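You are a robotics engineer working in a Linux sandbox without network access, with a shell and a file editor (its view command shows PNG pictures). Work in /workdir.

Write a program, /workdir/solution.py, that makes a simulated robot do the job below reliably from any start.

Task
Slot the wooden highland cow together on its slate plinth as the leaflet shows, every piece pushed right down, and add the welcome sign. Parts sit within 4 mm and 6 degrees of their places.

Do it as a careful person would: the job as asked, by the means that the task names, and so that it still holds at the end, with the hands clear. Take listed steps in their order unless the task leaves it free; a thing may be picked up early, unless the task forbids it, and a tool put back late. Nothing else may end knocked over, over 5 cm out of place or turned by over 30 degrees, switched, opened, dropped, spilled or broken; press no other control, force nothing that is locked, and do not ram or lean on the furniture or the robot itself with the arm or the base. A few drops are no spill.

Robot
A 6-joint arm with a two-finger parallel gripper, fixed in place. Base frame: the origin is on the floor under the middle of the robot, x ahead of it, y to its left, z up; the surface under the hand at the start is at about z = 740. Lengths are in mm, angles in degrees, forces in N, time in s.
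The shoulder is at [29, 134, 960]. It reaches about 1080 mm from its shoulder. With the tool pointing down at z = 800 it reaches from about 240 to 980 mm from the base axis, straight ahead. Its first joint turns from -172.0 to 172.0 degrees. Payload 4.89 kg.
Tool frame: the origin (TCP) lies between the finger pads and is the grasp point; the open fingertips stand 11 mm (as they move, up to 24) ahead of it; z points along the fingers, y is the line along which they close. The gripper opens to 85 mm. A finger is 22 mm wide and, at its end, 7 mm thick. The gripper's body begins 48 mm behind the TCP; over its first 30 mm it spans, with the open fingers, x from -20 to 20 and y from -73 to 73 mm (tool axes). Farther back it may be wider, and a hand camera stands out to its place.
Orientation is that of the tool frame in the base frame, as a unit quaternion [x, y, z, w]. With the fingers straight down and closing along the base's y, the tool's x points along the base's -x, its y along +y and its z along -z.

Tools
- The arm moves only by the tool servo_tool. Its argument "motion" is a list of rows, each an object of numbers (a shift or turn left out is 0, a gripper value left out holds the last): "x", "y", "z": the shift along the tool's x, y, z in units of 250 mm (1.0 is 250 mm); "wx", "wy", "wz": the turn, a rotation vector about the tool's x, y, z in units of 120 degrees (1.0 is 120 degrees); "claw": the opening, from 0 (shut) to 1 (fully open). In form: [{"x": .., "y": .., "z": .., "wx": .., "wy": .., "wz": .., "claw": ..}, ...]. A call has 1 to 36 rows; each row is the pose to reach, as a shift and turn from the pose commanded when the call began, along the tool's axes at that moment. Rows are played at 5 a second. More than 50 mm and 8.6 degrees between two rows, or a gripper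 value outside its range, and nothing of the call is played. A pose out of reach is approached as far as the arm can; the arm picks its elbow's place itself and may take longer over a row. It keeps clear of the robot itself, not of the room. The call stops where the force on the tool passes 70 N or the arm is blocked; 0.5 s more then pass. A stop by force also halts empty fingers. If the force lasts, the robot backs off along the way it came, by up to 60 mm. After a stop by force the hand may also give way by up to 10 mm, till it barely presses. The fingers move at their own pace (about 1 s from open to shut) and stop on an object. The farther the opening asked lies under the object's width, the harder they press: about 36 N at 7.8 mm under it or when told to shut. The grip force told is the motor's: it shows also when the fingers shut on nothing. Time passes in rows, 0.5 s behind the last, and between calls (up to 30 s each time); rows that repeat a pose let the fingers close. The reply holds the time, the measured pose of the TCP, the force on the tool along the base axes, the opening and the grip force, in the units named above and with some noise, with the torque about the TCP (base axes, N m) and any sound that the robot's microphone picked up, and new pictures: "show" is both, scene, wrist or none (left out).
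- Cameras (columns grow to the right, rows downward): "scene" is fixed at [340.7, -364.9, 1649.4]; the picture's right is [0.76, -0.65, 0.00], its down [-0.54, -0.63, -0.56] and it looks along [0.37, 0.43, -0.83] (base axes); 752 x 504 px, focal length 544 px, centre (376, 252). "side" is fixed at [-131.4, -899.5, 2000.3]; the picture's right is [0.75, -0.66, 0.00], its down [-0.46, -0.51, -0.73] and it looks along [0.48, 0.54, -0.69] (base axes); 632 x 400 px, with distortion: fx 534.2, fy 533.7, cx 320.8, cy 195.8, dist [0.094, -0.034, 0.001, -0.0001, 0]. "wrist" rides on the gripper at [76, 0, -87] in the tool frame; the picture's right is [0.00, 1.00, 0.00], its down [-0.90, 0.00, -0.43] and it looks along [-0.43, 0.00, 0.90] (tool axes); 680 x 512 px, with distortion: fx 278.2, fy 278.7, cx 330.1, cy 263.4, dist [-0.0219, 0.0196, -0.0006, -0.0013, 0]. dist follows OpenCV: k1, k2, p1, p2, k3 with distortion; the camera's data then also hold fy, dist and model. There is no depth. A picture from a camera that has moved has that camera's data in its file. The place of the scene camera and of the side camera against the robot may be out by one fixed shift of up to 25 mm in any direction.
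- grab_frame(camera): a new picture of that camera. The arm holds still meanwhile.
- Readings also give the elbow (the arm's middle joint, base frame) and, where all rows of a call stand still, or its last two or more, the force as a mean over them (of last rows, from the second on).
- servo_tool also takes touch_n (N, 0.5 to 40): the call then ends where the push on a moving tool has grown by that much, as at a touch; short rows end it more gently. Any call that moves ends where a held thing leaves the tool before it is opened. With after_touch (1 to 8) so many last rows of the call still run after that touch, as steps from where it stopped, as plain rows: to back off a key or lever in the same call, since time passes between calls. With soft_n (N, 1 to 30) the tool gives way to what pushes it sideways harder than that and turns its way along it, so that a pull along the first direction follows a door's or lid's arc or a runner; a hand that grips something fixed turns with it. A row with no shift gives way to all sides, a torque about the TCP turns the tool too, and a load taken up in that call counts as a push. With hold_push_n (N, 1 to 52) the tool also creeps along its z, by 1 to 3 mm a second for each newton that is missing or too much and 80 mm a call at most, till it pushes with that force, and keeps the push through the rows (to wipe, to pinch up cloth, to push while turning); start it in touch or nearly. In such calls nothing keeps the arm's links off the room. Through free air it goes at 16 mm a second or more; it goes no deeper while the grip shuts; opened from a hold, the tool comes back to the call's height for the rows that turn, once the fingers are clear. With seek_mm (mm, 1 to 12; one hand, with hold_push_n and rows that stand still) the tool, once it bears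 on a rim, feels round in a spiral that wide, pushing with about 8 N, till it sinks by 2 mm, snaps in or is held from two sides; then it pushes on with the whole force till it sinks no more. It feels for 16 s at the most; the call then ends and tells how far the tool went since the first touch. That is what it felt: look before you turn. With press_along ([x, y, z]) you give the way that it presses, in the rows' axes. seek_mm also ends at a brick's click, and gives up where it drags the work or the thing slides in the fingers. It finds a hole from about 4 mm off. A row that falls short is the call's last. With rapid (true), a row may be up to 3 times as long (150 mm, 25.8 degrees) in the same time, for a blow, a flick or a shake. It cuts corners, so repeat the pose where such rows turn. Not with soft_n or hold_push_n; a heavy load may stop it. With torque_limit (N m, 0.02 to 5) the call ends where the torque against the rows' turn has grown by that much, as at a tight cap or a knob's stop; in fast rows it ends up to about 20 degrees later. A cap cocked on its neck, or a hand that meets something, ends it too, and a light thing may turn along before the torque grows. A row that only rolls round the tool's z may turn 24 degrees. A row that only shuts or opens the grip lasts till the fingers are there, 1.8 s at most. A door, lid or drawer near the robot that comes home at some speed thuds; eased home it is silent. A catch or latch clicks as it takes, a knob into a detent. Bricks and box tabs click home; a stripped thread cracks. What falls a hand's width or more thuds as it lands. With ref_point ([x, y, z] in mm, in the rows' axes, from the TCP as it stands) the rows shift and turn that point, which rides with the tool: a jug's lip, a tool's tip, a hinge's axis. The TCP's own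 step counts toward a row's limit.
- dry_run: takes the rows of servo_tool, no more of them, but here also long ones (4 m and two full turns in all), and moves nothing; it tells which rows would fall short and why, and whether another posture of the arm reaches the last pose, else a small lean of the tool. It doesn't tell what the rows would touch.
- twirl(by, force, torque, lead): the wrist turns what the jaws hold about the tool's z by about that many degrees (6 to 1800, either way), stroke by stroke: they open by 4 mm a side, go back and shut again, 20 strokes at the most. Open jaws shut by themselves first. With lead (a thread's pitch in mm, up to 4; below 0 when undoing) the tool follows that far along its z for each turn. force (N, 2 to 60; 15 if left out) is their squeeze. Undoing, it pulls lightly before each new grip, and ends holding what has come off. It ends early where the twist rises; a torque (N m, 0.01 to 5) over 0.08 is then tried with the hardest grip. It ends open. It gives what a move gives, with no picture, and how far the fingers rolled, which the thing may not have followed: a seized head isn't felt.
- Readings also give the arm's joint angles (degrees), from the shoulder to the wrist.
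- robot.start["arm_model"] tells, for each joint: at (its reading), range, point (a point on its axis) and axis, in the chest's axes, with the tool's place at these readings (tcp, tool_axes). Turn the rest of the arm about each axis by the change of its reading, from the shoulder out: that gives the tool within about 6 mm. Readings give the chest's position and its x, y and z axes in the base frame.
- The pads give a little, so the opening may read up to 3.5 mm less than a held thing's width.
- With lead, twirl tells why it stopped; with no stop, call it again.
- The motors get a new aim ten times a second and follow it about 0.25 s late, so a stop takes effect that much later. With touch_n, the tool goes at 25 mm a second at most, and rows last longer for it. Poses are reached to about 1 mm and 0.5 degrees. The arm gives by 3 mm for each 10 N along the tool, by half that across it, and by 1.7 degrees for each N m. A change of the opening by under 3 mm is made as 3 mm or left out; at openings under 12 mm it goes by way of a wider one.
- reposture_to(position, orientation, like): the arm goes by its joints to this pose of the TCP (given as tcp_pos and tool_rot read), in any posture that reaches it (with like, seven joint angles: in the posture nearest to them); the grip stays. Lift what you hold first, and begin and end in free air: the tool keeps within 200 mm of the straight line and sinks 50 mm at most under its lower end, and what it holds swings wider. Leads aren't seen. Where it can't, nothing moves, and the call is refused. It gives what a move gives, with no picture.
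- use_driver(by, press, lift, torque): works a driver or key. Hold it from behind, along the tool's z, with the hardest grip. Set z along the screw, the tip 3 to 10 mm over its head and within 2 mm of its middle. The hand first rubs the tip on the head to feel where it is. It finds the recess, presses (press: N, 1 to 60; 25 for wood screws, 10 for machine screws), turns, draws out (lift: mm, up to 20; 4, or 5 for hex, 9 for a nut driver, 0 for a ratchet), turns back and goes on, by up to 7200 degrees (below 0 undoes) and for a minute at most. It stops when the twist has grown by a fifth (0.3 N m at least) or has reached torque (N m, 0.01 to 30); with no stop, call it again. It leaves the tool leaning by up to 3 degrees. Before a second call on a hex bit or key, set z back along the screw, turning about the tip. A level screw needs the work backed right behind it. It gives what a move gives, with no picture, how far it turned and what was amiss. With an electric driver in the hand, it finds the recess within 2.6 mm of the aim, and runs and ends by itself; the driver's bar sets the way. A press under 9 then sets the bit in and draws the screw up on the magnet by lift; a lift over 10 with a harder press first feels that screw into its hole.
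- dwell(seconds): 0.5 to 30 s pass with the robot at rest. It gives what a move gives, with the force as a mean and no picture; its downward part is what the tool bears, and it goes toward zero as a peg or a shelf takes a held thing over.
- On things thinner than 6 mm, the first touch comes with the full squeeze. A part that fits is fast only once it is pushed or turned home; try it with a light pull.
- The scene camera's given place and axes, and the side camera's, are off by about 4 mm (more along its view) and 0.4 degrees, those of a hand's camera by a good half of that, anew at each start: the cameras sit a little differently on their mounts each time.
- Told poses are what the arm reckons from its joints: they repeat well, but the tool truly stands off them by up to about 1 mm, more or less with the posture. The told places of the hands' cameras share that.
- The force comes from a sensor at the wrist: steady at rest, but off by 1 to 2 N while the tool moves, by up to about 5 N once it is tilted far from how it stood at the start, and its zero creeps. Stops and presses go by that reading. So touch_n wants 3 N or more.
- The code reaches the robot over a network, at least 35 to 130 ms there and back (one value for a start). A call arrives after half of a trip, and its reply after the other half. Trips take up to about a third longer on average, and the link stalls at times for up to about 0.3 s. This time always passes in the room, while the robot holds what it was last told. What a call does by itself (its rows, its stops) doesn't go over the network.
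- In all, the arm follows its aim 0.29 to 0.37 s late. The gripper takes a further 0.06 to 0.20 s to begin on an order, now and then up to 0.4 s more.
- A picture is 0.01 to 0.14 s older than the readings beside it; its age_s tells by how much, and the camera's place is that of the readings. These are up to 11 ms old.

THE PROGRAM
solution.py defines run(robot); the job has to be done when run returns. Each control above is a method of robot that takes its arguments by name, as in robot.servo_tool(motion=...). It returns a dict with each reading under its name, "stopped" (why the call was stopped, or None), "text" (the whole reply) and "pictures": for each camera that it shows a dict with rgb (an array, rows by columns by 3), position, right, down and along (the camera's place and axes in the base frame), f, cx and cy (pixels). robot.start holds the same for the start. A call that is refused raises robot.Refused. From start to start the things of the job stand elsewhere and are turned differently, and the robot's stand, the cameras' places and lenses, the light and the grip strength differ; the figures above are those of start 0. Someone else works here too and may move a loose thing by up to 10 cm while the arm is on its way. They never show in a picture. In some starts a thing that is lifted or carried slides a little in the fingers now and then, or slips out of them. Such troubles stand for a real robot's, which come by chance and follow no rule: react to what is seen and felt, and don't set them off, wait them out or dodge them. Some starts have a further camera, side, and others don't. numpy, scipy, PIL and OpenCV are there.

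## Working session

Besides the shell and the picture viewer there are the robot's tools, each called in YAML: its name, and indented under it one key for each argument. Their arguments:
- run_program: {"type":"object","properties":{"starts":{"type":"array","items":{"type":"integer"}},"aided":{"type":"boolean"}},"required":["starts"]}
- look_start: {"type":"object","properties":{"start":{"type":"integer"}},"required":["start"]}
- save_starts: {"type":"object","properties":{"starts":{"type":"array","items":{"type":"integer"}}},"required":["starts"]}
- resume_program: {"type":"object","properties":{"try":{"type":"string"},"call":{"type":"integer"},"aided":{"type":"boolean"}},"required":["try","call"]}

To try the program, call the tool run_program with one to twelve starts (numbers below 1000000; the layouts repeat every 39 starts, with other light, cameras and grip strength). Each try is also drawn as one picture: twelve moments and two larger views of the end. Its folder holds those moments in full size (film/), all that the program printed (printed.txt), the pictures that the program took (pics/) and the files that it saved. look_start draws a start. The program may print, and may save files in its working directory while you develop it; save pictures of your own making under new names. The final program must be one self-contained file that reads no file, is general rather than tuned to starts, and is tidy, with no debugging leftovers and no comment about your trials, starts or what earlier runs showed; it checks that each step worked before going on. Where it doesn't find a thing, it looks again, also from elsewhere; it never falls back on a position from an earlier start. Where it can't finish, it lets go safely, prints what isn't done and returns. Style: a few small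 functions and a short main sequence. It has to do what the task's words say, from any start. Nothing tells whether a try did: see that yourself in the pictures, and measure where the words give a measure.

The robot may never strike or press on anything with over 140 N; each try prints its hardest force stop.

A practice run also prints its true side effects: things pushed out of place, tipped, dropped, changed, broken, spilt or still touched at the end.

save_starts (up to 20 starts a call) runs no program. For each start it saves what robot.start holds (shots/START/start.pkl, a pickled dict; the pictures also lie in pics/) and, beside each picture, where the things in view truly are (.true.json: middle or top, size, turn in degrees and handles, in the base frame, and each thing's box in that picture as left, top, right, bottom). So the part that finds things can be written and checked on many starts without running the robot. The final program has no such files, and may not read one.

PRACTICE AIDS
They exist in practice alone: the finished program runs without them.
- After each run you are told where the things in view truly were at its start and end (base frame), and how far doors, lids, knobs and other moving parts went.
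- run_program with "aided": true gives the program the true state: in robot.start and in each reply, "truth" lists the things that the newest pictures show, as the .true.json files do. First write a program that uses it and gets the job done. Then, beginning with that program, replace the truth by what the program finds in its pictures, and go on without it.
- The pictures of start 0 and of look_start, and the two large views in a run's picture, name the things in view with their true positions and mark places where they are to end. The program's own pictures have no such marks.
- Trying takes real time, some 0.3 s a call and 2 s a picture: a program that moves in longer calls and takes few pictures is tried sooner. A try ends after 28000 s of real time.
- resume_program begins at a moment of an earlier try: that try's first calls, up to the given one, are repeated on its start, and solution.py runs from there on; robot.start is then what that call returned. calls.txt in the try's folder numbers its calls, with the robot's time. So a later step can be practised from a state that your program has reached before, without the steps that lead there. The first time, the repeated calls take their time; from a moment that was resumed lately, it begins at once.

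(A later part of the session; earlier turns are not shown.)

```bash
cd /workdir && ls && wc -l src/*.py && cat build.sh
```

```text
__pycache__
aided.py
arm.py
base.py
build.sh
data.py
dev.py
drops.py
ev.py
geo.py
hook.py
loc.py
loc2.py
mont.py
outl.py
pics
rect.py
res.py
runs
shots
solution.py
src
src_v1
start0
t1.py
t2.py
t3.py
t4.py
t5.py
t6.py
tab.py
truth.py
v
x.py
   72 src/a_geom.py
  133 src/b_kit.py
  155 src/c_vision.py
  235 src/d_find.py
  114 src/e_arm.py
   68 src/f_grips.py
  161 src/g_bench.py
  295 src/h_job.py
 1233 total
#!/bin/sh
cd /workdir
if [ "$1" = final ]; then cat src/*.py > solution.py; else cat src/*.py hook.py $1 > solution.py; fi
python -m py_compile solution.py
```

```bash
cd /workdir && cat src/a_geom.py src/b_kit.py src/c_vision.py
```

```text
"""Slots the wooden highland cow together on its plinth and adds the welcome sign.

Lengths are in mm, angles in degrees, poses are 4 x 4 matrices in the base frame.
Things are found by fitting the edges of their shapes to the wrist camera's pictures.
"""
import itertools

import cv2
import numpy as np
from scipy.ndimage import gaussian_filter
from scipy.optimize import least_squares, linear_sum_assignment
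from scipy.spatial import cKDTree
from scipy.spatial.transform import Rotation

# ---------------------------------------------------------------- poses

inv = np.linalg.inv
norm = np.linalg.norm


def at(x=0.0, y=0.0, z=0.0):
    pose = np.eye(4)
    pose[:3, 3] = x, y, z
    return pose


def twist(v):
    """The pose of a shift v[:3] and a rotation vector v[3:]."""
    pose = at(*v[:3])
    pose[:3, :3] = cv2.Rodrigues(np.radians(np.array(v[3:], float)))[0]
    return pose


def pose_of(position, matrix):
    pose = at(*position)
    pose[:3, :3] = matrix
    return pose


def untwist(pose):
    return np.r_[pose[:3, 3], Rotation.from_matrix(pose[:3, :3]).as_rotvec(degrees=True)]


def rx(angle):
    return twist([0, 0, 0, angle, 0, 0])


def ry(angle):
    return twist([0, 0, 0, 0, angle, 0])


def rz(angle):
    return twist([0, 0, 0, 0, 0, angle])


def apply(pose, points):
    return np.asarray(points) @ pose[:3, :3].T + pose[:3, 3]


def about(point, turn):
    return at(*point) @ turn @ inv(at(*point))


def raised(pose, height):
    return at(z=max(0, height - pose[2, 3])) @ pose


def yaw_of(pose):
    return np.degrees(np.arctan2(pose[1, 0], pose[0, 0]))


X, Y, Z, RX, RY, RZ = np.eye(6)


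# ---------------------------------------------------------------- the kit

TABLE = 740.0
THICK = 6.0       # of every piece
SLOT = 6.8        # width of every slot
FOOT = 6.0        # height of the slots' floors over the table, in holders and plinth
PLINTH_TOP = 20.0


class Shape:
    """An outline in the x-z plane of `frame`, with a thickness along its y."""

    def __init__(self, outline, thickness=THICK, frame=np.eye(4), holes=(), above=-1e3):
        self.outline = np.array(outline, float)
        self.to_flat = inv(frame)
        (x0, z0), (x1, z1) = self.outline.min(0), self.outline.max(0)
        self.low, self.high = np.array([x0, -thickness / 2, z0]), np.array([x1, thickness / 2, z1])
        solid = np.zeros((int(4 * (z1 - z0)) + 2, int(4 * (x1 - x0)) + 2), np.uint8)
        cv2.fillPoly(solid, [np.int32(4 * (self.outline - (x0, z0)))], 1)
        self.solid = cv2.erode(solid, np.ones((5, 5)), borderValue=0) > 0
        self.face = np.insert(np.argwhere(solid[2::4, 2::4].T) + (x0 + 0.5, z0 + 0.5), 1, 0, axis=1)
        self.centre = self.face.mean(0)
        ends = []
        for loop in [self.outline, *map(np.array, holes)]:
            for before, a, b in zip(np.roll(loop, 1, 0), loop, np.roll(loop, -1, 0)):
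                near, far = (a[0], self.low[1], a[1]), (a[0], self.high[1], a[1])
                ends += [(near, (b[0], near[1], b[1])), (far, (b[0], far[1], b[1]))]
                if (a - before) @ (b - a) < 0.8 * norm(a - before) * norm(b - a):
                    ends.append((near, far))
        points, steps = [], []
        for a, b in apply(frame, ends):
            count = max(1, round(norm(b - a) / 2.5))
            if min(a[2], b[2]) > above:
                points += [a + (b - a) * (k + 0.5) / count for k in range(count)]
                steps += [(b - a) / count] * count
        self.points, self.steps = np.array(points), np.array(steps)

    def body(self, pose):
        """Points all through the shape, a few mm apart."""
        layers = np.linspace(self.low[1], self.high[1], int(self.high[1] / 2) + 2)
        return apply(pose @ inv(self.to_flat), self.face[::11, None] + layers[:, None] * Y[:3]).reshape(-1, 3)

    def hides(self, pose, eye, points):
        """Which of the points this shape hides from the eye."""
        local = self.to_flat @ inv(pose)
        eye = apply(local, eye)
        rays = apply(local, points) - eye + 1e-9
        a, b = (self.low + 0.4 - eye) / rays, (self.high - 0.4 - eye) / rays
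        enter, leave = np.minimum(a, b).max(1).clip(0), np.maximum(a, b).min(1).clip(max=1)
        hidden = enter < leave
        depth = np.linspace(enter[hidden], leave[hidden], 14)
        cells = np.int32(4 * (eye + depth[..., None] * rays[hidden] - self.low))
        hidden[hidden] = self.solid[cells[..., 2], cells[..., 0]].any(0)
        return hidden


def mirrored(half):
    return half + [(-x, z) for x, z in half[::-1] if x]


def slotted(side, depth):
    """A symmetric piece: `side` runs up from its foot, the slot opens downward."""
    return Shape(mirrored([(SLOT / 2, depth), (SLOT / 2, 2), (SLOT / 2 + 2, 0)] + side))


def dome(width, height, shaggy=True):
    w = width / 2
    curve = np.array([(0, 1), (.31, .988), (.584, .938), (.776, .854), (.892, .741), (.969, .595), (1, .38)])
    curve = curve[::-1] * (w, height)
    side = []
    for x in np.arange(11, w - 8, 9) if shaggy else ():
        side += [(x - 2.5, 0), (x, 7), (x + 2.5, 0)]
    side += [(w - 5, 0), (w, 7)]
    for z in np.arange(16, 0.6 * height, 11) if shaggy else ():
        lower, upper = np.interp([z - 4.5, z], curve[:, 1], curve[:, 0])
        side += [(lower, z - 4.5), (upper - 4.5, z + 2), (upper, z)]
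    return side + [(x, z) for x, z in curve if z > side[-1][1] + 2]


def notch(x, rim, floor, way):
    """A slot at x with a chamfered mouth, for an outline that runs along `way` (+1 or -1)."""
    w, inward = way * SLOT / 2, np.sign(floor - rim) * 2
    return [(x - w - 2 * way, rim), (x - w, rim + inward), (x - w, floor),
            (x + w, floor), (x + w, rim + inward), (x + w + 2 * way, rim)]


def backbone():
    outline = [(-95, 7.6), (-88.6, 0)] + notch(-48, 0, 17, 1) + notch(48, 0, 17, 1)
    outline += [(72.5, 0), (84.6, 18), (156, 20.5), (156, 47)] + notch(146, 47, 32, -1) + [(136, 47), (133, 75)]
    for x, floor in (125, 61), (104, 50), (83, 55):
        outline += notch(x, 75, floor, -1)
    outline += [(74.2, 75), (69.7, 65)]
    for x in 60, 36, 12, -12, -36, -60, -84:
        outline += notch(x, 65, 42, -1)
    return Shape(outline + [(-95, 59.7)])


def holder(length, width, slots):
    """A block with slots along its x."""
    outline = [(-width / 2, 18), (-width / 2, 0), (width / 2, 0), (width / 2, 18)]
    for y in sorted(slots, reverse=True):
        outline += [(y + SLOT / 2, 18), (y + SLOT / 2, FOOT), (y - SLOT / 2, FOOT), (y - SLOT / 2, 18)]
    return Shape(outline, length, rz(90), above=17)


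def box(x, y, width, length):
    return [(x + i * width / 2, y + j * length / 2) for i, j in ((-1, -1), (1, -1), (1, 1), (-1, 1))]


# A piece's origin is the middle of its foot (the backbone's: between its legs), z is up.
SHAPES = {
    'legs': Shape(mirrored([(8, 44), (14, 34), (14, 0), (33, 0), (35, 2), (35, 16), (29, 89), (5.4, 89),
                            (3.4, 87), (3.4, 71)])),
    'backbone': backbone(),
    'large rib': slotted(dome(94, 97), 53),
    'medium rib': slotted(dome(84, 86), 49),
    'small rib': slotted(dome(72, 74), 44),
    'horns': slotted([(16, 0), (20.5, 5), (20.5, 37), (23, 40), (41, 40), (59.5, 49.5), (66, 70), (53, 58.5),
                      (38, 52.5), (0, 56.5)], 22),
    'face': slotted([(17, 0), (26, 25), (26, 41), (41, 40), (46, 47.5), (27, 57), (16.5, 68)], 30),
    'muzzle': slotted(dome(42, 43, shaggy=False), 22),
    'fringe': slotted(dome(54, 47), 15),
    'sign': Shape(mirrored([(49, 0), (50, 1), (50, 34), (46, 38)])),
    'tail': slotted(dome(48, 64), 36),
}
LEG_SLOTS, SIGN_SLOT = (38, -58), -56
# The plinth's origin is on the table under its middle; y points to the head, the sign is toward -x.
PLINTH = Shape(box(0, 0, 140, 260), PLINTH_TOP, at(z=PLINTH_TOP / 2) @ rx(-90), above=PLINTH_TOP - 1,
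               holes=[box(0, y, 70.8, SLOT) for y in LEG_SLOTS] + [box(SIGN_SLOT, 0, SLOT, 101.8)])
RIM = Shape(box(0, 0, 13, 600), 2, at(6.5, 0, -1) @ rx(-90), above=-1)      # the strip along the table's front edge
RACK_PITCH = 34


# ---------------------------------------------------------------- vision

TIP = 24.2        # how far the nearly shut fingertips stand ahead of the TCP


def gripper_shape(opening):
    w = opening / 2
    side = [(w + 10, TIP + 3), (w + 17, TIP - 5), (w + 19, TIP - 38), (w + 37, TIP - 46), (76, TIP - 95), (76, -110)]
    return Shape(mirrored(side), 34, rz(90))


class View:
    """A picture of the wrist camera; `mount` corrects the camera's told place."""

    def __init__(self, picture, tool, opening, mount):
        axes = np.array([picture[k] for k in ('right', 'down', 'along')]).T
        self.told = pose_of(picture['position'], Rotation.from_matrix(axes).as_matrix())
        self.mount, self.tool, self.gripper = mount, tool, gripper_shape(opening)
        self.focal = np.array([picture['f'], picture.get('fy', picture['f'])])
        self.centre = np.array([picture['cx'], picture['cy']])
        self.dist = picture.get('dist', np.zeros(5))
        self.image = cv2.GaussianBlur(np.float32(picture['rgb']), (0, 0), 0.8)
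        scale = 8 * np.sqrt(cv2.blur(self.image, (7, 7)).mean(2, keepdims=True) / 100 + 0.2)
        self.slopes = [cv2.Sobel(self.image, -1, *way) / scale for way in ((1, 0), (0, 1))]

    @property
    def camera(self):
        return self.told @ self.mount

    def project(self, points):
        local = apply(inv(self.camera), points)
        x, y = np.moveaxis(local[..., :2] / local[..., 2:].clip(1), -1, 0).clip(-3, 3)
        k1, k2, p1, p2, k3 = self.dist
        r = x * x + y * y
        radial = 1 + r * (k1 + r * (k2 + r * k3))
        return np.stack([x * radial + 2 * p1 * x * y + p2 * (r + 2 * x * x),
                         y * radial + 2 * p2 * x * y + p1 * (r + 2 * y * y)], -1) * self.focal + self.centre

    def sees(self, points, things):
        """Which points are in the picture and not behind the gripper or one of the things."""
        pixels = self.project(points)
        seen = ((pixels > 4) & (pixels < np.array(self.image.shape[1::-1]) - 5)).all(-1)
        for shape, pose in [(self.gripper, self.tool), *things]:
            seen[seen] = ~shape.hides(pose, self.camera[:3, 3], points[seen])
        return seen

    def edge_field(self):
        """The picture's edges, as complex numbers with twice the angle of their normals."""
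        square = ((self.slopes[0] + 1j * self.slopes[1]) ** 2).sum(2)
        return square / (np.abs(square) + 60)

    def ignore(self, things):
        """Wipes out the edges that belong to these things."""
        edges = Edges(self, things, [], 1)
        known = np.zeros(self.image.shape[:2], complex)
        known[tuple(np.rint(edges.pixels[:, ::-1]).astype(int).T)] = (edges.normal @ (1, 1j)) ** 2
        known = gaussian_filter(known, 1.5, radius=2)
        product = self.edge_field() * known.conj()
        for slope in self.slopes:
            slope[product.real > 0.6 * np.abs(product)] = 0


def sample(image, pixels):
    return cv2.remap(image, np.float32(pixels), None, cv2.INTER_LINEAR, borderMode=cv2.BORDER_REPLICATE)


class Edges:
    """The visible edge points of some things in a view, and the picture's edges that lie near each."""

    def __init__(self, view, things, others, reach):
        points = np.vstack([apply(pose, shape.points) for shape, pose in things])
        steps = np.vstack([shape.steps @ pose[:3, :3].T for shape, pose in things])
        seen = view.sees(points, [*things, *others])
        self.view, self.points = view, points[seen]
        self.pixels = view.project(self.points)
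        along = view.project(self.points + steps[seen]) - self.pixels
        length = norm(along, axis=1) + 1e-6
        self.weight = length.clip(max=4) / 4
        self.normal = along[:, ::-1] * (1, -1) / length[:, None]
        self.found, self.strength = np.zeros((2, len(length), 6))
        if len(length):
            self.search(np.arange(-reach - 1, reach + 1.1, 0.5))

    def search(self, offsets):
        nx, ny = self.normal.T[..., None, None]
        line = self.pixels[:, None] + offsets[:, None] * self.normal[:, None]
        gx, gy = (sample(slope, line) for slope in self.view.slopes)
        across, along = norm(gx * nx + gy * ny, axis=2), norm(gy * nx - gx * ny, axis=2)
        a, b, c = across[:, :-4], across[:, 2:-2], across[:, 4:]
        peak = (b > across[:, 1:-3]) & (b >= across[:, 3:-1])
        place = offsets[2:-2] + ((c - a) / (2 * (2 * b - a - c).clip(1e-3))).clip(-0.5, 0.5)
        clear = (b - 1.5 * along[:, 2:-2] - 1).clip(0) * peak
        strength = clear / (clear + 4)
        best = np.argsort(-strength, axis=1)[:, :6]
        self.found, self.strength = (np.take_along_axis(v, best, 1) for v in (place, strength))

    def shift(self, motion):
        """How far, in pixels across the edges, a motion takes the points."""
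        return ((self.view.project(apply(motion, self.points)) - self.pixels) * self.normal).sum(1)

    def nearest(self, shift, spread):
        """For edges shifted so far: the best picture edge of each, and how well it fits."""
        fit = self.strength * np.exp(-0.5 * ((self.found - shift[:, None]) / spread) ** 2)
        rows, best = np.arange(len(fit)), fit.argmax(1)
        return self.found[rows, best], fit[rows, best] * self.weight


def best_on_grid(edges, slopes, spans, reach):
    """Tries all combinations of the free motions within their spans, a pixel or so apart."""
    offsets = np.arange(-reach, reach + 0.1, 0.5)
    table = np.vstack([np.stack([e.nearest(np.full(len(e.points), t), 1.2)[1] for t in offsets], 1) for e in edges])
    keep = np.linspace(0, len(table) - 1, min(len(table), 700)).astype(int)
    table, slopes = np.pad(table[keep], ((0, 0), (1, 1))), np.vstack(slopes)[keep]
    counts = np.ceil(spans * np.sqrt((slopes ** 2).mean(0)) / 1.2).astype(int).clip(1, 12)
    grid = np.array(list(itertools.product(*(np.linspace(-s, s, 2 * n + 1) for s, n in zip(spans, counts)))))
    cells = np.rint(2 * (np.float32(grid) @ np.float32(slopes.T) + reach) + 1).astype(int).clip(0, len(offsets) + 1)
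    score = table[np.arange(len(table)), cells].sum(1)
    return grid[(score * (1 - 0.03 * ((grid / spans) ** 2).sum(1))).argmax()]


def fit(views, pose, parts, motions, others=()):
    """Moves a body of parts (shape, pose in the body) by the motions (twists, each as long as the
    search is to go) till its edges lie on those of the views. Gives the pose and a score from 0 to 1."""
    motions = np.array(motions, float)
    spans = norm(motions, axis=1)
    units = motions / spans[:, None]
    moved = np.zeros(len(spans))
    for coarse in True, False:
        placed = pose @ twist(moved @ units)
        things = [(shape, placed @ local) for shape, local in parts]
        edges = [Edges(view, things, others, 3) for view in views]
        if sum(e.weight.sum() for e in edges) < 5:
            return pose, 0.0
        nudges = [pose @ twist(moved @ units + 0.1 * unit) @ inv(placed) for unit in units]
        slopes = [np.stack([10 * e.shift(nudge) for nudge in nudges], 1) for e in edges]
        step = np.zeros(len(spans))
        if coarse:
            reach = int(min(30, np.percentile(np.abs(np.vstack(slopes)) @ spans, 90) + 2))
            for e in edges:
                if len(e.points):
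                    e.search(np.arange(-reach - 1, reach + 1.1, 0.5))
            step = best_on_grid(edges, slopes, spans, reach)
        for spread in (1.2, 1.0) if coarse else (1.0, 0.8, 0.7, 0.7, 0.7):
            matrix = np.diag(2 / spans ** 2)
            pull = -matrix @ (moved + step)
            for e, slope in zip(edges, slopes):
                found, weight = e.nearest(slope @ step, spread)
                matrix = matrix + slope.T * weight @ slope
                pull = pull + slope.T * weight @ (found - slope @ step)
            step = step + np.linalg.solve(matrix, pull)
        moved = moved + step
    support = sum(e.nearest(slope @ step, 0.9)[1].sum() for e, slope in zip(edges, slopes))
    return pose @ twist(moved @ units), support / (5 + sum(e.weight.sum() for e in edges))
```

```bash
cd /workdir && cat src/d_find.py src/e_arm.py
```

```text
# ---------------------------------------------------------------- finding things

CELL = 2.0        # of the maps of the table


class Piece:
    """`slot` is the piece's place in its stand, `local` how it was last seen to stand there."""

    def __init__(self, name, stand, slot):
        self.name, self.shape, self.stand = name, SHAPES[name], None
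        self.enter(stand, slot)

    def enter(self, stand, slot):
        self.leave()
        self.stand, self.slot, self.local = stand, slot, slot
        stand.pieces.append(self)

    def leave(self):
        if self.stand:
            self.stand.pieces.remove(self)
            self.last, self.stand = (self.stand, self.slot), None


class Stand:
    """A loose thing on the table that pieces stand in: a rack, a holder or the plinth."""

    def __init__(self, name, shape, slots=()):
        self.name, self.shape, self.slots, self.pieces = name, shape, slots, []
        self.half = np.abs(shape.points[:, :2]).max(0)
        self.pose = None

    def covers(self, pose, points, margin=0):
        return (np.abs(apply(inv(pose), points)[..., :2]) < self.half + margin).all(-1)

    def parts(self):
        return [(self.shape, np.eye(4))] + [(piece.shape, piece.local) for piece in self.pieces]

    def things(self, but=None):
        return [(self.shape, self.pose)] + [(p.shape, self.pose @ p.local) for p in self.pieces if p is not but]


def level_grid(centre, half, height):
    xs, ys = (np.arange(c - h, c + h, CELL) for c, h in zip(centre, half))
    return np.stack(np.meshgrid(xs, ys, [height]), -1)[:, :, 0]


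def edge_map(views, grid):
    """The views' edges laid on a level grid, as complex numbers with twice the edges' angle."""
    total, count = 0, 0.3
    for view in views:
        seen = view.sees(grid.reshape(-1, 3), []).reshape(grid.shape[:2])
        flat = np.sqrt(sample(view.image, view.project(grid)).clip(0) + 20)
        square = ((cv2.Sobel(flat, -1, 1, 0) + 1j * cv2.Sobel(flat, -1, 0, 1)) ** 2).sum(2)
        total, count = total + seen * square / (np.abs(square) + 12), count + seen
    return total / count


def candidates(views, shape, centre, half, yaws, count):
    """Poses at which the top face of the shape best matches the views."""
    grid = level_grid(centre, half, TABLE + shape.points[0, 2])
    edges = edge_map(views, grid)
    maps = [cv2.GaussianBlur(np.float32(part), (0, 0), 0.8) for part in (edges.real, edges.imag)]
    radius = int(norm(shape.points[:, :2], axis=1).max() / CELL) + 2
    scores = []
    for yaw in yaws:
        cells = np.rint(apply(rz(yaw), shape.points) / CELL).astype(int) + radius
        steps = apply(rz(yaw), shape.steps)
        kernel = np.zeros((2 * radius + 1,) * 2, complex)
        kernel[cells[:, 1], cells[:, 0]] = -np.exp(2j * np.arctan2(steps[:, 1], steps[:, 0]))
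        scores.append(sum(cv2.filter2D(m, -1, np.float32(k), borderType=cv2.BORDER_CONSTANT)
                          for m, k in zip(maps, (kernel.real, kernel.imag))))
    best, turn = np.max(scores, 0), np.argmax(scores, 0)
    rows, cols = np.nonzero((best == cv2.dilate(best, np.ones((7, 7)))) & (best > 0))
    order = np.argsort(-best[rows, cols])[:count]
    return [at(*grid[r, c, :2], TABLE) @ rz(yaws[turn[r, c]]) for r, c in zip(rows[order], cols[order])]


def placings(views, stand, poses, others=()):
    """The stand fitted from each of the poses, as (pose, score), the best first."""
    fits = [fit(views, pose, stand.parts(), [6 * X, 6 * Y, 2.5 * RZ], others) for pose in poses]
    return sorted(fits, key=lambda found: -found[1])


def arrange(views, stands):
    """Where on the table the stands are: the best fitting places at which none overlaps another."""
    options = []
    for stand in stands:
        poses = candidates(views, stand.shape, (850, 0), (330, 700), np.arange(-90, 90, 2.0), 10)
        options.append(placings(views, stand, [pose @ rz(turn) for pose in poses for turn in (0, 180)])[:12])
    for choice in sorted(itertools.product(*options), key=lambda choice: -sum(score for _, score in choice)):
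        pairs = itertools.permutations(zip(stands, choice), 2)
        if not any(a.covers(p, apply(q, b.shape.points[::6]), -5).any() for (a, (p, _)), (b, (q, _)) in pairs):
            return choice
    return [(None, 0.0)] * len(stands)


def identify(views, racks, names):
    """Finds out which of the named pieces stands in which slot of the racks."""
    slots = [(rack, slot) for rack in racks for slot in rack.slots]
    for _ in range(2):
        scores = []
        for rack, local in slots:
            others = [(rack.shape, rack.pose)]
            others += [(p.shape, rack.pose @ p.local) for p in rack.pieces if not np.allclose(p.local, local)]
            fits = {name: fit(views, rack.pose @ local, [(SHAPES[name], np.eye(4))], [2 * X, Y], others)[1]
                    for name in set(names)}
            scores.append([fits[name] for name in names])
        for rack in racks:
            rack.pieces = []
        for row, column in zip(*linear_sum_assignment(scores, maximize=True)):
            Piece(names[column], *slots[row])


def calibrate(views, plinth, mount):
    """Corrects the camera's place on the hand, so that the views of the bare plinth agree with each other."""
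    matches = []
    for view in views:
        pose, _ = fit([view], plinth.pose, plinth.parts(), [8 * X, 8 * Y, 2 * RZ])
        pose, score = fit([view], pose, plinth.parts(), [2 * X, 2 * Y, 7 * Z, RZ])
        if score > 0.4:
            edges = Edges(view, [(plinth.shape, pose)], [], 3)
            found, weight = edges.nearest(np.zeros(len(edges.points)), 0.9)
            matches.append((edges, apply(inv(pose), edges.points), found, np.sqrt(weight)))
    if len(matches) < len(views) - 1:
        return False

    def misfit(v):
        mount[:] = twist(v[:6])
        errors = [v / (2.5, 2.5, 4, 0.25, 0.25, 0.25, 30, 30, 30)]
        for edges, points, found, weight in matches:
            pixels = edges.view.project(apply(plinth.pose @ at(*v[6:8]) @ rz(v[8]), points))
            errors.append(weight * (((pixels - edges.pixels) * edges.normal).sum(1) - found) / 1.5)
        return np.concatenate(errors)

    best = least_squares(misfit, np.zeros(9)).x
    mount[:], plinth.pose = twist(best[:6]), plinth.pose @ at(*best[6:8]) @ rz(best[8])
    return True


# ---------------------------------------------------------------- finding a fallen piece

class EdgeSpace:
    """A grid of cells over the table. For each, two tensors tell for an edge that runs through it in any
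    direction how plainly the views show one, and how well they could."""
    CELL = 3.0

    def __init__(self, views, low, high, things):
        self.low, self.size = np.array(low), np.int32((np.array(high) - low) / self.CELL)
        self.points = self.low + self.CELL * np.indices(self.size).reshape(3, -1).T
        self.tensors = np.zeros((len(self.points), 2, 3, 3), np.float32)
        for view in views:
            seen = view.sees(self.points, things)
            pixels, field = view.project(self.points[seen]), view.edge_field()
            thin = 2 * (gaussian_filter(field, 1) - gaussian_filter(field, 4))
            shown = np.complex64(thin[tuple(np.rint(pixels[:, ::-1]).astype(int).T)].conj())
            axes = np.stack([(view.project(self.points[seen] + way) - pixels) @ (1, 1j) for way in np.eye(3)], 1)
            axes = np.complex64(axes / norm(axes, axis=1, keepdims=True))[..., None]
            self.tensors[seen, 0] -= (shown[:, None, None] * axes * axes.swapaxes(1, 2)).real
            self.tensors[seen, 1] += (axes * axes.swapaxes(1, 2).conj()).real
        self.tensors[self.points[:, 2] < TABLE, 0] = -np.eye(3)

    def plainest(self, count):
        """The places and directions of the plainest edges."""
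        cells = np.argsort(-norm(self.tensors[:, 0], axis=(1, 2)))[:5 * count]
        values, vectors = np.linalg.eigh(self.tensors[cells, 0])
        best = np.argsort(-values[:, 2])[:count]
        return self.points[cells[best]], vectors[best, :, 2]

    def score(self, poses, points, ways):
        """How well the edge points of a shape show at each of the poses."""
        turns = poses[:, :3, :3].swapaxes(1, 2)
        cells = np.rint((points @ turns + poses[:, None, :3, 3] - self.low) / self.CELL).astype(int)
        tensors = self.tensors[np.ravel_multi_index(cells.T, self.size, mode='clip').T]
        ways = np.float32(ways @ turns)
        shown, seen = np.einsum('nmkij,nmij->kn', tensors, ways[..., None] * ways[..., None, :]) / len(points)
        return shown / np.sqrt(seen + 0.5)


def frames(points, ways, random):
    """Poses at the points with their x along the ways, either way round, and rolled at random."""
    ways = ways * random.choice((-1, 1), (len(ways), 1))
    sides = np.cross(ways, random.normal(size=ways.shape))
    sides /= norm(sides, axis=1, keepdims=True)
    poses = np.tile(np.eye(4), (len(ways), 1, 1))
    poses[:, :3] = np.stack([ways, sides, np.cross(ways, sides), points], 2)
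    return poses


def jolted(poses, shape, sizes, random):
    """The poses, each moved at random by about its size, mostly in the shape's plane."""
    jolts = np.tile(np.eye(4), (len(poses), 1, 1))
    turns = random.normal(size=(len(poses), 3)) * sizes * (0.5, 1, 0.5) / norm(shape.high - shape.centre)
    jolts[:, :3, :3] = Rotation.from_rotvec(turns).as_matrix()
    jolts[:, :3, 3] = random.normal(size=(len(poses), 3)) * sizes * (0.8, 0.3, 0.8)
    return poses @ at(*shape.centre) @ jolts @ at(*-shape.centre)


def guesses(space, shape, hints):
    """Likely poses of the shape: it is laid at random along plain edges and round the hints, and shaken into place."""
    random = np.random.default_rng(0)
    some = random.choice(np.flatnonzero(np.abs(shape.steps[:, 1]) < 0.1), 90, replace=False)
    points, ways = shape.points[some], shape.steps[some] / norm(shape.steps[some], axis=1, keepdims=True)
    places, directions = space.plainest(12000)
    pools = [[jolted(np.tile(hint, (12000, 1, 1)), shape, 25, random)] for hint in hints]
    own = (random.integers(len(points), size=len(places)) for _ in range(25))
    pools.append(frames(places, directions, random) @ inv(frames(points[k], ways[k], random)) for k in own)
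    for pool in pools:
        poses = np.vstack([batch[np.argsort(-space.score(batch, points[:45], ways[:45]))[:150]] for batch in pool])
        scores = space.score(poses, points, ways)
        for _ in range(240):
            tried = jolted(poses, shape, random.choice((1, 2, 4, 12), (len(poses), 1)), random)
            new = space.score(tried, points, ways)
            poses, scores = np.where((new > scores)[:, None, None], tried, poses), np.maximum(new, scores)
            best = np.argsort(-scores)[:max(300, int(0.985 * len(poses)))]
            poses, scores = poses[best], scores[best]
        for _ in range(6):
            if len(poses):
                yield poses[0]
                poses = poses[np.abs((poses - poses[0])[:, :3] @ np.diag([40, 40, 40, 1])).max((1, 2)) > 8]


def fit_freely(views, shape, pose, others):
    parts = [(shape, at(*-shape.centre))]
    pose = pose @ at(*shape.centre)
    for motions in [2 * X, 2 * Y, 2 * Z, 4 * RX, 3 * RY, 3 * RZ], [X, Y, Z, 2 * RX, RY, RZ]:
        pose, score = fit(views, pose, parts, motions, others)
    return pose @ at(*-shape.centre), score


def fit_in_slot(views, shape, slot, others):
    """The shape standing anywhere along the slot, and leaning as far as that lets it."""
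    fits = [fit(views, slot @ at(x), [(shape, np.eye(4))], [6 * X, 6 * RX], others) for x in (0, -10, 10, -20, 20)]
    return max(fits, key=lambda found: found[1] + 0.03 * (found is fits[0]))


# ---------------------------------------------------------------- the arm

DOWN = ry(180)    # the fingers point down and the camera is toward -x
CLEAR = 955.0     # with the TCP at this height, the empty hand passes over everything of the kit
HIGH = 1035.0     # and at this one, over the leaflet too


class Trouble(Exception):
    """A step didn't work."""


def reachable(pose):
    """Whether the arm is long enough for the pose, and its wrist keeps off its stops."""
    along = pose[:3, 2]
    wrist = pose[:3, 3] - 242 * along - (60, 0, 960)
    azimuth = np.arctan2(wrist[1], wrist[0]) - np.arcsin(min(1, 134 / norm(wrist[:2])))
    across = np.array([-np.sin(azimuth), np.cos(azimuth), 0])
    link = np.cross(along, across)
    if norm(link) < 0.55 or pose[:3, 0] @ link > 0.96 * norm(link):
        return False
    return norm(wrist - 100 * link / norm(link) - 134 * across) < 804


def leaned(pose, pivot=None):
    """The pose, leaned toward the robot about the pivot (or the fingertips) till the arm reaches it."""
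    x, y, z = apply(pose, (0, 0, TIP)) if pivot is None else pivot
    frame = at(x, y, z) @ rz(np.degrees(np.arctan2(y, x)))
    poses = [frame @ ry(-angle) @ inv(frame) @ pose for angle in range(50)]
    return next(filter(reachable, poses), pose)


def tip_at(opening):
    """How far the fingertips stand ahead of the TCP."""
    return TIP - 13.2 * ((opening - 10) / 75) ** 2


def clashes(tool, opening, points):
    """Whether the hand meets any of the points."""
    x, y, z = apply(inv(tool), points).T
    back, aside = tip_at(opening) - z, np.abs(y) - opening / 2
    inside = np.abs(x) < np.interp(back, (40, 41, 100, 101), (12, 21, 21, 50))
    inside &= aside < np.interp(back, (0, 7, 40, 46), (8, 16, 16, 37))
    camera = (x > 0) & (x < 105) & (np.abs(y) < 40) & (z < -60)
    return (inside & (back > 1.5) & ((aside > -1) | (back > 40)) | camera).any()


class Arm:
    """Keeps track of the commanded pose, `aim`, from which the rows of a call are counted."""

    def __init__(self, robot):
        self.robot, self.reply, self.mount = robot, robot.start, np.eye(4)
        self.aim, self.shut = self.pose, False

    @property
    def pose(self):
        return pose_of(self.reply['tcp_pos'], Rotation.from_quat(self.reply['tool_rot']).as_matrix())

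    @property
    def holds(self):
        return self.shut and self.reply['opening'] > 3

    def move(self, goal=None, opening=None, step=45, turn=8, rest=0, **options):
        """Goes straight to the goal, by rows of `step` mm and `turn` degrees. Tells whether nothing stopped it."""
        way = np.zeros(6) if goal is None else untwist(inv(self.aim) @ goal)
        count = int(np.clip(np.ceil(max(norm(way[:3]) / step, norm(way[3:]) / turn)), 1, 36 - rest))
        grip = {} if opening is None else {'claw': float(opening) / 85}
        rows = [dict(zip(('x', 'y', 'z', 'wx', 'wy', 'wz'), (way * share / np.repeat((250, 120), 3)).tolist()), **grip)
                for share in np.minimum(np.arange(1, count + rest + 1) / count, 1)]
        self.reply = self.robot.servo_tool(motion=rows, **options)
        self.shut = self.shut if opening is None else opening == 0
        stopped = self.reply['stopped']
        if 'measured one' in (stopped or '') or 'out of reach' in self.reply['text']:
            self.aim = self.pose
            return False
        if stopped:
            got = untwist(inv(self.aim) @ self.pose)[:3]
            way = way * np.clip(got @ way[:3] / (way[:3] @ way[:3] + 1e-9), 0, 1)
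        self.aim = self.aim @ twist(way)
        return not stopped

    def settle(self, goal, **options):
        """Goes to a goal in free air, and brings the aim in line with the measured pose there."""
        if self.move(goal, rest=1, **options):
            self.aim = self.aim @ twist(untwist(inv(self.aim) @ self.pose) * np.repeat((0.7, 0.3), 3))

    def look(self, goal, **options):
        self.settle(goal, show='wrist', **options)
        return View(self.reply['pictures']['wrist'], self.pose, self.reply['opening'], self.mount)

    def rise(self, height=CLEAR):
        if self.aim[2, 3] < height - 2:
            self.move(leaned(raised(self.aim, height)))

    def unwind(self, height=1000):
        """Rises and turns the hand back to its plain pose, from which no turn runs the wrist into its stops."""
        self.rise(height)
        self.move(leaned(at(*self.aim[:3, 3]) @ DOWN))

    def look_at(self, point, yaw, sides, height=CLEAR):
        """Views of the point from above, with the hand so far to each side."""
        self.rise(height - 10)
        above = at(*point[:2], height) @ rz(yaw) @ DOWN
        return [self.look(leaned(above @ at(-25, side), point)) for side in sides]

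    def lower(self, goal, push=4):
        """Goes down to the goal by touch, with a light push where it sticks. Gives the way that is left."""
        while not self.move(goal, step=3, touch_n=8) and self.pose[2, 3] > goal[2, 3] + 1.5:
            stuck = self.pose[2, 3]
            self.move(at(z=-push) @ self.aim, step=2, rest=2)
            if self.pose[2, 3] > stuck - push / 2:
                break
        return self.pose[2, 3] - goal[2, 3]
```

```bash
cd /workdir && cat src/f_grips.py src/g_bench.py
```

```text
# ---------------------------------------------------------------- grips

# Where the fingertips hold a standing piece (x, z), and how low over the table they fit in between its neighbours.
GRIPS = {'legs': (0, 64, 0), 'backbone': (0, 40, 0), 'large rib': (0, 72, 126.5), 'medium rib': (0, 64, 126.5),
         'small rib': (-17, 52, 114), 'horns': (0, 36, 136.5), 'face': (0, 50, 144), 'muzzle': (-17, 25, 102),
         'fringe': (0, 30, 143), 'sign': (38, 25, 0), 'tail': (0, 45, 126.5)}
LONG = 'backbone', 'sign'     # these have holders of their own, and go along the plinth


def plan_grip(piece, rest, mouth):
    """The tool's pose on a standing piece, and how far its holder is to be tipped, to stay in reach at both ends."""
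    x, z, _ = GRIPS[piece.name]
    for angle in sorted(range(-42, 43), key=abs):
        tilt, tip = (angle, 0) if piece.stand.slots else (0, angle)
        hand = at(x, 0, z) @ ry(tilt) @ rz(180 * (piece.name in LONG)) @ DOWN @ at(z=-TIP)
        tipped = rest @ about((0, -15 * np.sign(tip), -FOOT), rx(tip))
        astride = rest @ about((x, 0, (z + piece.shape.high[2]) / 2), rx(tip)) @ hand
        if all(map(reachable, (astride, tipped @ at(z=40) @ hand, mouth @ hand))):
            return hand, tip, astride, tipped
    raise Trouble(f'the {piece.name} is out of reach')


def strips(shape):
    """The finger-wide strips of a shape, in all directions: a cost, the strip's frame, and its points' x and z."""
    for angle in range(-180, 180, 15):
        for side in range(-120, 121, 10):
            frame = at(*shape.centre) @ ry(angle) @ at(side)
            x, _, z = apply(inv(frame), shape.face).T
            if np.ptp(x[np.abs(x) < 11] if (np.abs(x) < 3).any() else 0) > 18:
                yield abs(angle), abs(side), frame, x[np.abs(x) < 11], z[np.abs(x) < 11]


def pinches(shape):
    """Grips on the shape's faces: their cost, the tool's pose in the shape's frame, and the opening to come with."""
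    for angle, side, frame, _, z in strips(shape):
        for depth, turn in itertools.product((24, 16, 10), (0, 180)):
            if (z > z.max() - depth).sum() > 13 * depth:
                yield angle + side + 3 * (24 - depth), frame @ at(z=z.max() - depth) @ rz(turn) @ DOWN @ at(z=-TIP), 16


def clamps(shape):
    """Grips on the shape's edges, in the same form. Edges that run along the pads cost least."""
    for _, side, frame, x, z in strips(shape):
        width, flat = np.ptp(z) + 1, min(np.ptp(x[z > z.max() - 1.6]), np.ptp(x[z < z.min() + 1.6]))
        if width < 79 and flat > 2.5:
            for face, lean, roll in itertools.product((90, -90), (0, 20, -20, 40, -40), (0, 3, -3)):
                sink = THICK / 2 - 0.5 - 11 * np.sin(np.radians(abs(lean))) - abs(roll) / 3
                tips = frame @ at(z=(z.max() + z.min()) / 2) @ rx(face) @ at(z=sink) @ ry(lean) @ rx(57 * roll / width)
                cost = side + abs(lean) + 15 * abs(roll) + 600 / flat
                yield cost, tips @ at(z=-tip_at(width)), min(85, width + 12)


def is_free(shape, pose, points):
    """Whether the shape can be lifted straight up from the pose, or lowered to it."""
    body = shape.body(pose)
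    tree = cKDTree(points[points[:, 2] > body[:, 2].min() + 2])
    return all(tree.query(body + (0, 0, up), distance_upper_bound=2.5)[0].min() > 2.5 for up in range(5, 120, 6))


def can_come(tool, opening, points):
    """Whether the hand can come down behind the pose, go straight to it, and rise from it."""
    hover = tool @ at(z=-40)
    poses = [at(z=up) @ pose for up in (0, 30, 70) for pose in (tool, hover)]
    if tool[2, 2] > 0.15 or not all(map(reachable, poses)):
        return False
    return not any(clashes(pose, opening, points) for pose in poses[:2] + poses[3::2])


# ---------------------------------------------------------------- the bench

def rack(count):
    slots = RACK_PITCH * (np.arange(count) - (count - 1) / 2)
    return Stand('rack', holder(100, RACK_PITCH * count - 2, slots), [at(0, y, FOOT) for y in slots])


class Bench:
    """What is known of the things on the table, and the ways to look at them."""

    def __init__(self, arm):
        self.arm, self.edge = arm, None
        self.plinth = Stand('plinth', PLINTH)
        self.racks = [rack(6), rack(7)]
        self.holders = [Stand("backbone's holder", holder(170, 44, [0])), Stand("sign's holder", holder(120, 44, [0]))]
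        self.stands = [self.plinth, *self.racks, *self.holders]
        for name, stand, x in zip(LONG, self.holders, (5, 0)):
            Piece(name, stand, at(x, 0, FOOT))

    def things(self, but=None):
        return [thing for stand in self.stands if stand is not but for thing in stand.things(but)]

    def skyline(self):
        return max(pose[2, 3] + shape.points[:, 2].max() for shape, pose in self.things())

    def obstacles(self, near):
        """Points all through the things and on the table's top, round about a point."""
        top = level_grid(near[:2], (260, 260), TABLE)[::2, ::2].reshape(-1, 3)
        points = np.vstack([shape.body(pose) for shape, pose in self.things()])
        return np.vstack([points[norm(points - near, axis=1) < 260], top[apply(inv(self.edge), top)[:, 0] > -2]])

    def sweep(self, x, yaw):
        self.arm.rise(1020)
        return [self.arm.look(leaned(at(x, y, 1020) @ rz(yaw) @ DOWN)) for y in np.linspace(-450, 420, 6)]

    def find_plinth(self, views):
        plinth = self.plinth
        (plinth.pose, score), = arrange(views, [plinth])
        if score > 0.4:
            near = [self.arm.look(leaned(plinth.pose @ at(z=z) @ rz(yaw) @ DOWN))
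                    for z, yaw in ((280, 90), (170, 90), (170, 0), (170, -90), (280, 0))]
            if calibrate(near, plinth, self.arm.mount):
                print('plinth', plinth.pose[:2, 3], yaw_of(plinth.pose), 'mount', untwist(self.arm.mount))
                return
        plinth.pose = None

    def find_edge(self, views):
        """The table's front edge, before the plinth."""
        fits = [fit(views, self.plinth.pose @ at(x), [(RIM, np.eye(4))], [15 * X, 2 * RZ]) for x in range(-330, -120, 20)]
        self.edge = max(fits, key=lambda found: found[1])[0]
        print(' edge', untwist(inv(self.plinth.pose) @ self.edge), sorted({round(float(f[1]), 2) for f in fits})[-3:])

    def survey(self, names):
        """Finds the stands, and which of the named pieces is where in the racks."""
        views = []
        for x, yaw in (830, 90), (900, 0), (740, 45):
            views += self.sweep(x, yaw)
            if self.plinth.pose is None:
                self.find_plinth(views)
            found = arrange(views, self.stands[1:])
            if self.plinth.pose is not None and min(score for _, score in found) > 0.3:
                break
        else:
            raise Trouble('the kit was not found')
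        for stand, (pose, _), way in zip(self.stands[1:], found, (X, X, None, -Y)):
            stand.pose = pose if way is None or pose[:3, 0] @ way[:3] > 0 else pose @ rz(180)
        self.find_edge(views)
        views = [view for stand in self.racks for view in self.follow(stand, sides=(-130, 0, 130), height=980)]
        identify(views, self.racks, names)

    def follow(self, stand, point=(0, 0, 20), turn=0, sides=(-70, 70), height=CLEAR):
        """Looks at a point of the stand, and measures anew where it is, even if it has been moved."""
        for _ in range(4):
            known, yaw = stand.pose, yaw_of(stand.pose)
            views = self.arm.look_at(apply(known, point), yaw + turn, sides, height)
            others = self.things(but=stand)
            pose, score = placings(views, stand, [known], others)[0]
            nearby = candidates(views, stand.shape, known[:2, 3], (250, 250), yaw + np.arange(-44, 45, 2.0), 5)
            rivals = placings(views, stand, nearby, others)
            print(' follow', stand.name, untwist(inv(known) @ pose)[[0, 1, 5]], score, max([s for p, s in rivals if norm(p[:3, 3] - pose[:3, 3]) > 5] + [0.]))
            if rivals and rivals[0][1] > score + 0.05:
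                pose, score = rivals[0]
            if score < 0.25:
                sides, height = (-150, 0, 150), HIGH
                continue
            stand.pose = pose
            if norm(pose[:3, 3] - known[:3, 3]) < 20:
                return views
            print('! moved', stand.name)
        raise Trouble(f'the {stand.name} was not found')

    def stays(self, stand, view):
        pose, score = placings([view], stand, [stand.pose], self.things(but=stand))[0]
        print(' stays', stand.name, untwist(inv(stand.pose) @ pose)[[0, 1, 5]], score)
        return score > 0.22 and norm(pose[:3, 3] - stand.pose[:3, 3]) < 4

    def measure(self, piece):
        """Where in its slot the piece stands, and how it leans."""
        stand, (x, z, _) = piece.stand, GRIPS[piece.name]
        views = self.follow(stand, apply(piece.local, (x, 0, z)), yaw_of(piece.slot) + 180 * (piece.name in LONG))
        pose, score = fit_in_slot(views, piece.shape, stand.pose @ piece.slot, self.things(piece))
        print(' measure', piece.name, untwist(inv(stand.pose @ piece.slot) @ pose)[[0, 3]], score)
        if score < 0.2:
            raise Trouble(f'the {piece.name} is not in its slot')
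        piece.local = inv(stand.pose) @ pose
        return pose

    def is_seated(self, piece, views):
        pose = self.plinth.pose @ piece.slot
        found, score = fit(views, pose, [(piece.shape, np.eye(4))], [3 * X, 3 * Y, 8 * Z], self.things(piece))
        print(' seat', piece.name, untwist(inv(pose) @ found)[:3], score)
        return score > 0.25 and np.abs((inv(pose) @ found)[:3, 3]).max() < 5

    def look_round(self, point):
        """Views of the point from all sides, that show only the edges of what is not known."""
        self.arm.unwind()
        views = [view for yaw, side in ((-60, 160), (0, -160), (60, 160))
                 for view in self.arm.look_at(point, yaw, (side, -side), HIGH)]
        for stand in self.stands:
            pose, score = placings(views, stand, [stand.pose], self.things(but=stand))[0]
            if score > 0.3 and stand is not self.plinth and norm(pose[:2, 3] - point[:2]) < 200:
                stand.pose = pose
        feet = [(stand.shape, stand.pose @ at(z=-stand.shape.points[0, 2])) for stand in self.stands]
        for view in views:
            view.ignore([*self.things(), *feet, (RIM, self.edge)])
        return views

    def locate(self, piece, spot, places):
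        """Looks for a piece that went astray near the spot, and else near its likely places (stand, slot).
        Gives its pose, and the place if it stands in one of them."""
        for point in [spot] + [apply(stand.pose @ slot, piece.shape.centre) for stand, slot in places]:
            views, things = self.look_round(point), self.things()
            slots = [stand.pose @ slot for stand, slot in places]
            far = max(self.plinth.pose[0, 3] + 130, point[0] + 100)       # the leaflet is behind this
            space = EdgeSpace(views, (*point[:2] - 200, TABLE - 3), (far, point[1] + 200, self.skyline() + 30), things)
            found = [(*fit_freely(views, piece.shape, pose, things), None) for pose in guesses(space, piece.shape, slots)]
            for slot, place in zip(slots, places):
                pose, score = fit_in_slot(views, piece.shape, slot, things)
                if place[0] is not self.plinth or norm(pose[:3, 3] - slot[:3, 3]) < 4:
                    found.append((pose, score + 0.13, place))
            found.sort(key=lambda item: -item[1])
            print(' locate', piece.name, *[(np.int32(apply(p, piece.shape.centre)), round(float(s), 2), c and c[0].name) for p, s, c in found[:1] + [f for f in found if f[2] or norm(f[0][:3, 3] - found[0][0][:3, 3]) > 25][:3]])
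            pose, score, place = found[0]
            if score > 0.3:
                return pose, place
        raise Trouble(f'the {piece.name} was not found')

    def free_slots(self, piece):
        """The racks' free slots, as (rack, slot), those nearest to the robot first."""
        free = [(rack, slot @ rz(180 * (piece.name in LONG))) for rack in self.racks for slot in rack.slots
                if all(norm(other.slot[:3, 3] - slot[:3, 3]) > 10 for other in rack.pieces)]
        return sorted(free, key=lambda place: norm((place[0].pose @ place[1])[:2, 3]))

    def ledges(self, shape):
        """Poses in which the shape lies over the table's edge, first those with its top outward."""
        for angle, y, face in itertools.product((0, 60, -60, 120, -120, 180), (0, 80, -80), (90, -90)):
            turned = rz(face) @ rx(-face) @ ry(angle) @ at(*-shape.centre)
            inward = max(6, -35 - apply(turned, shape.face)[:, 0].min())
            yield self.edge @ at(inward, y, THICK / 2) @ turned
```

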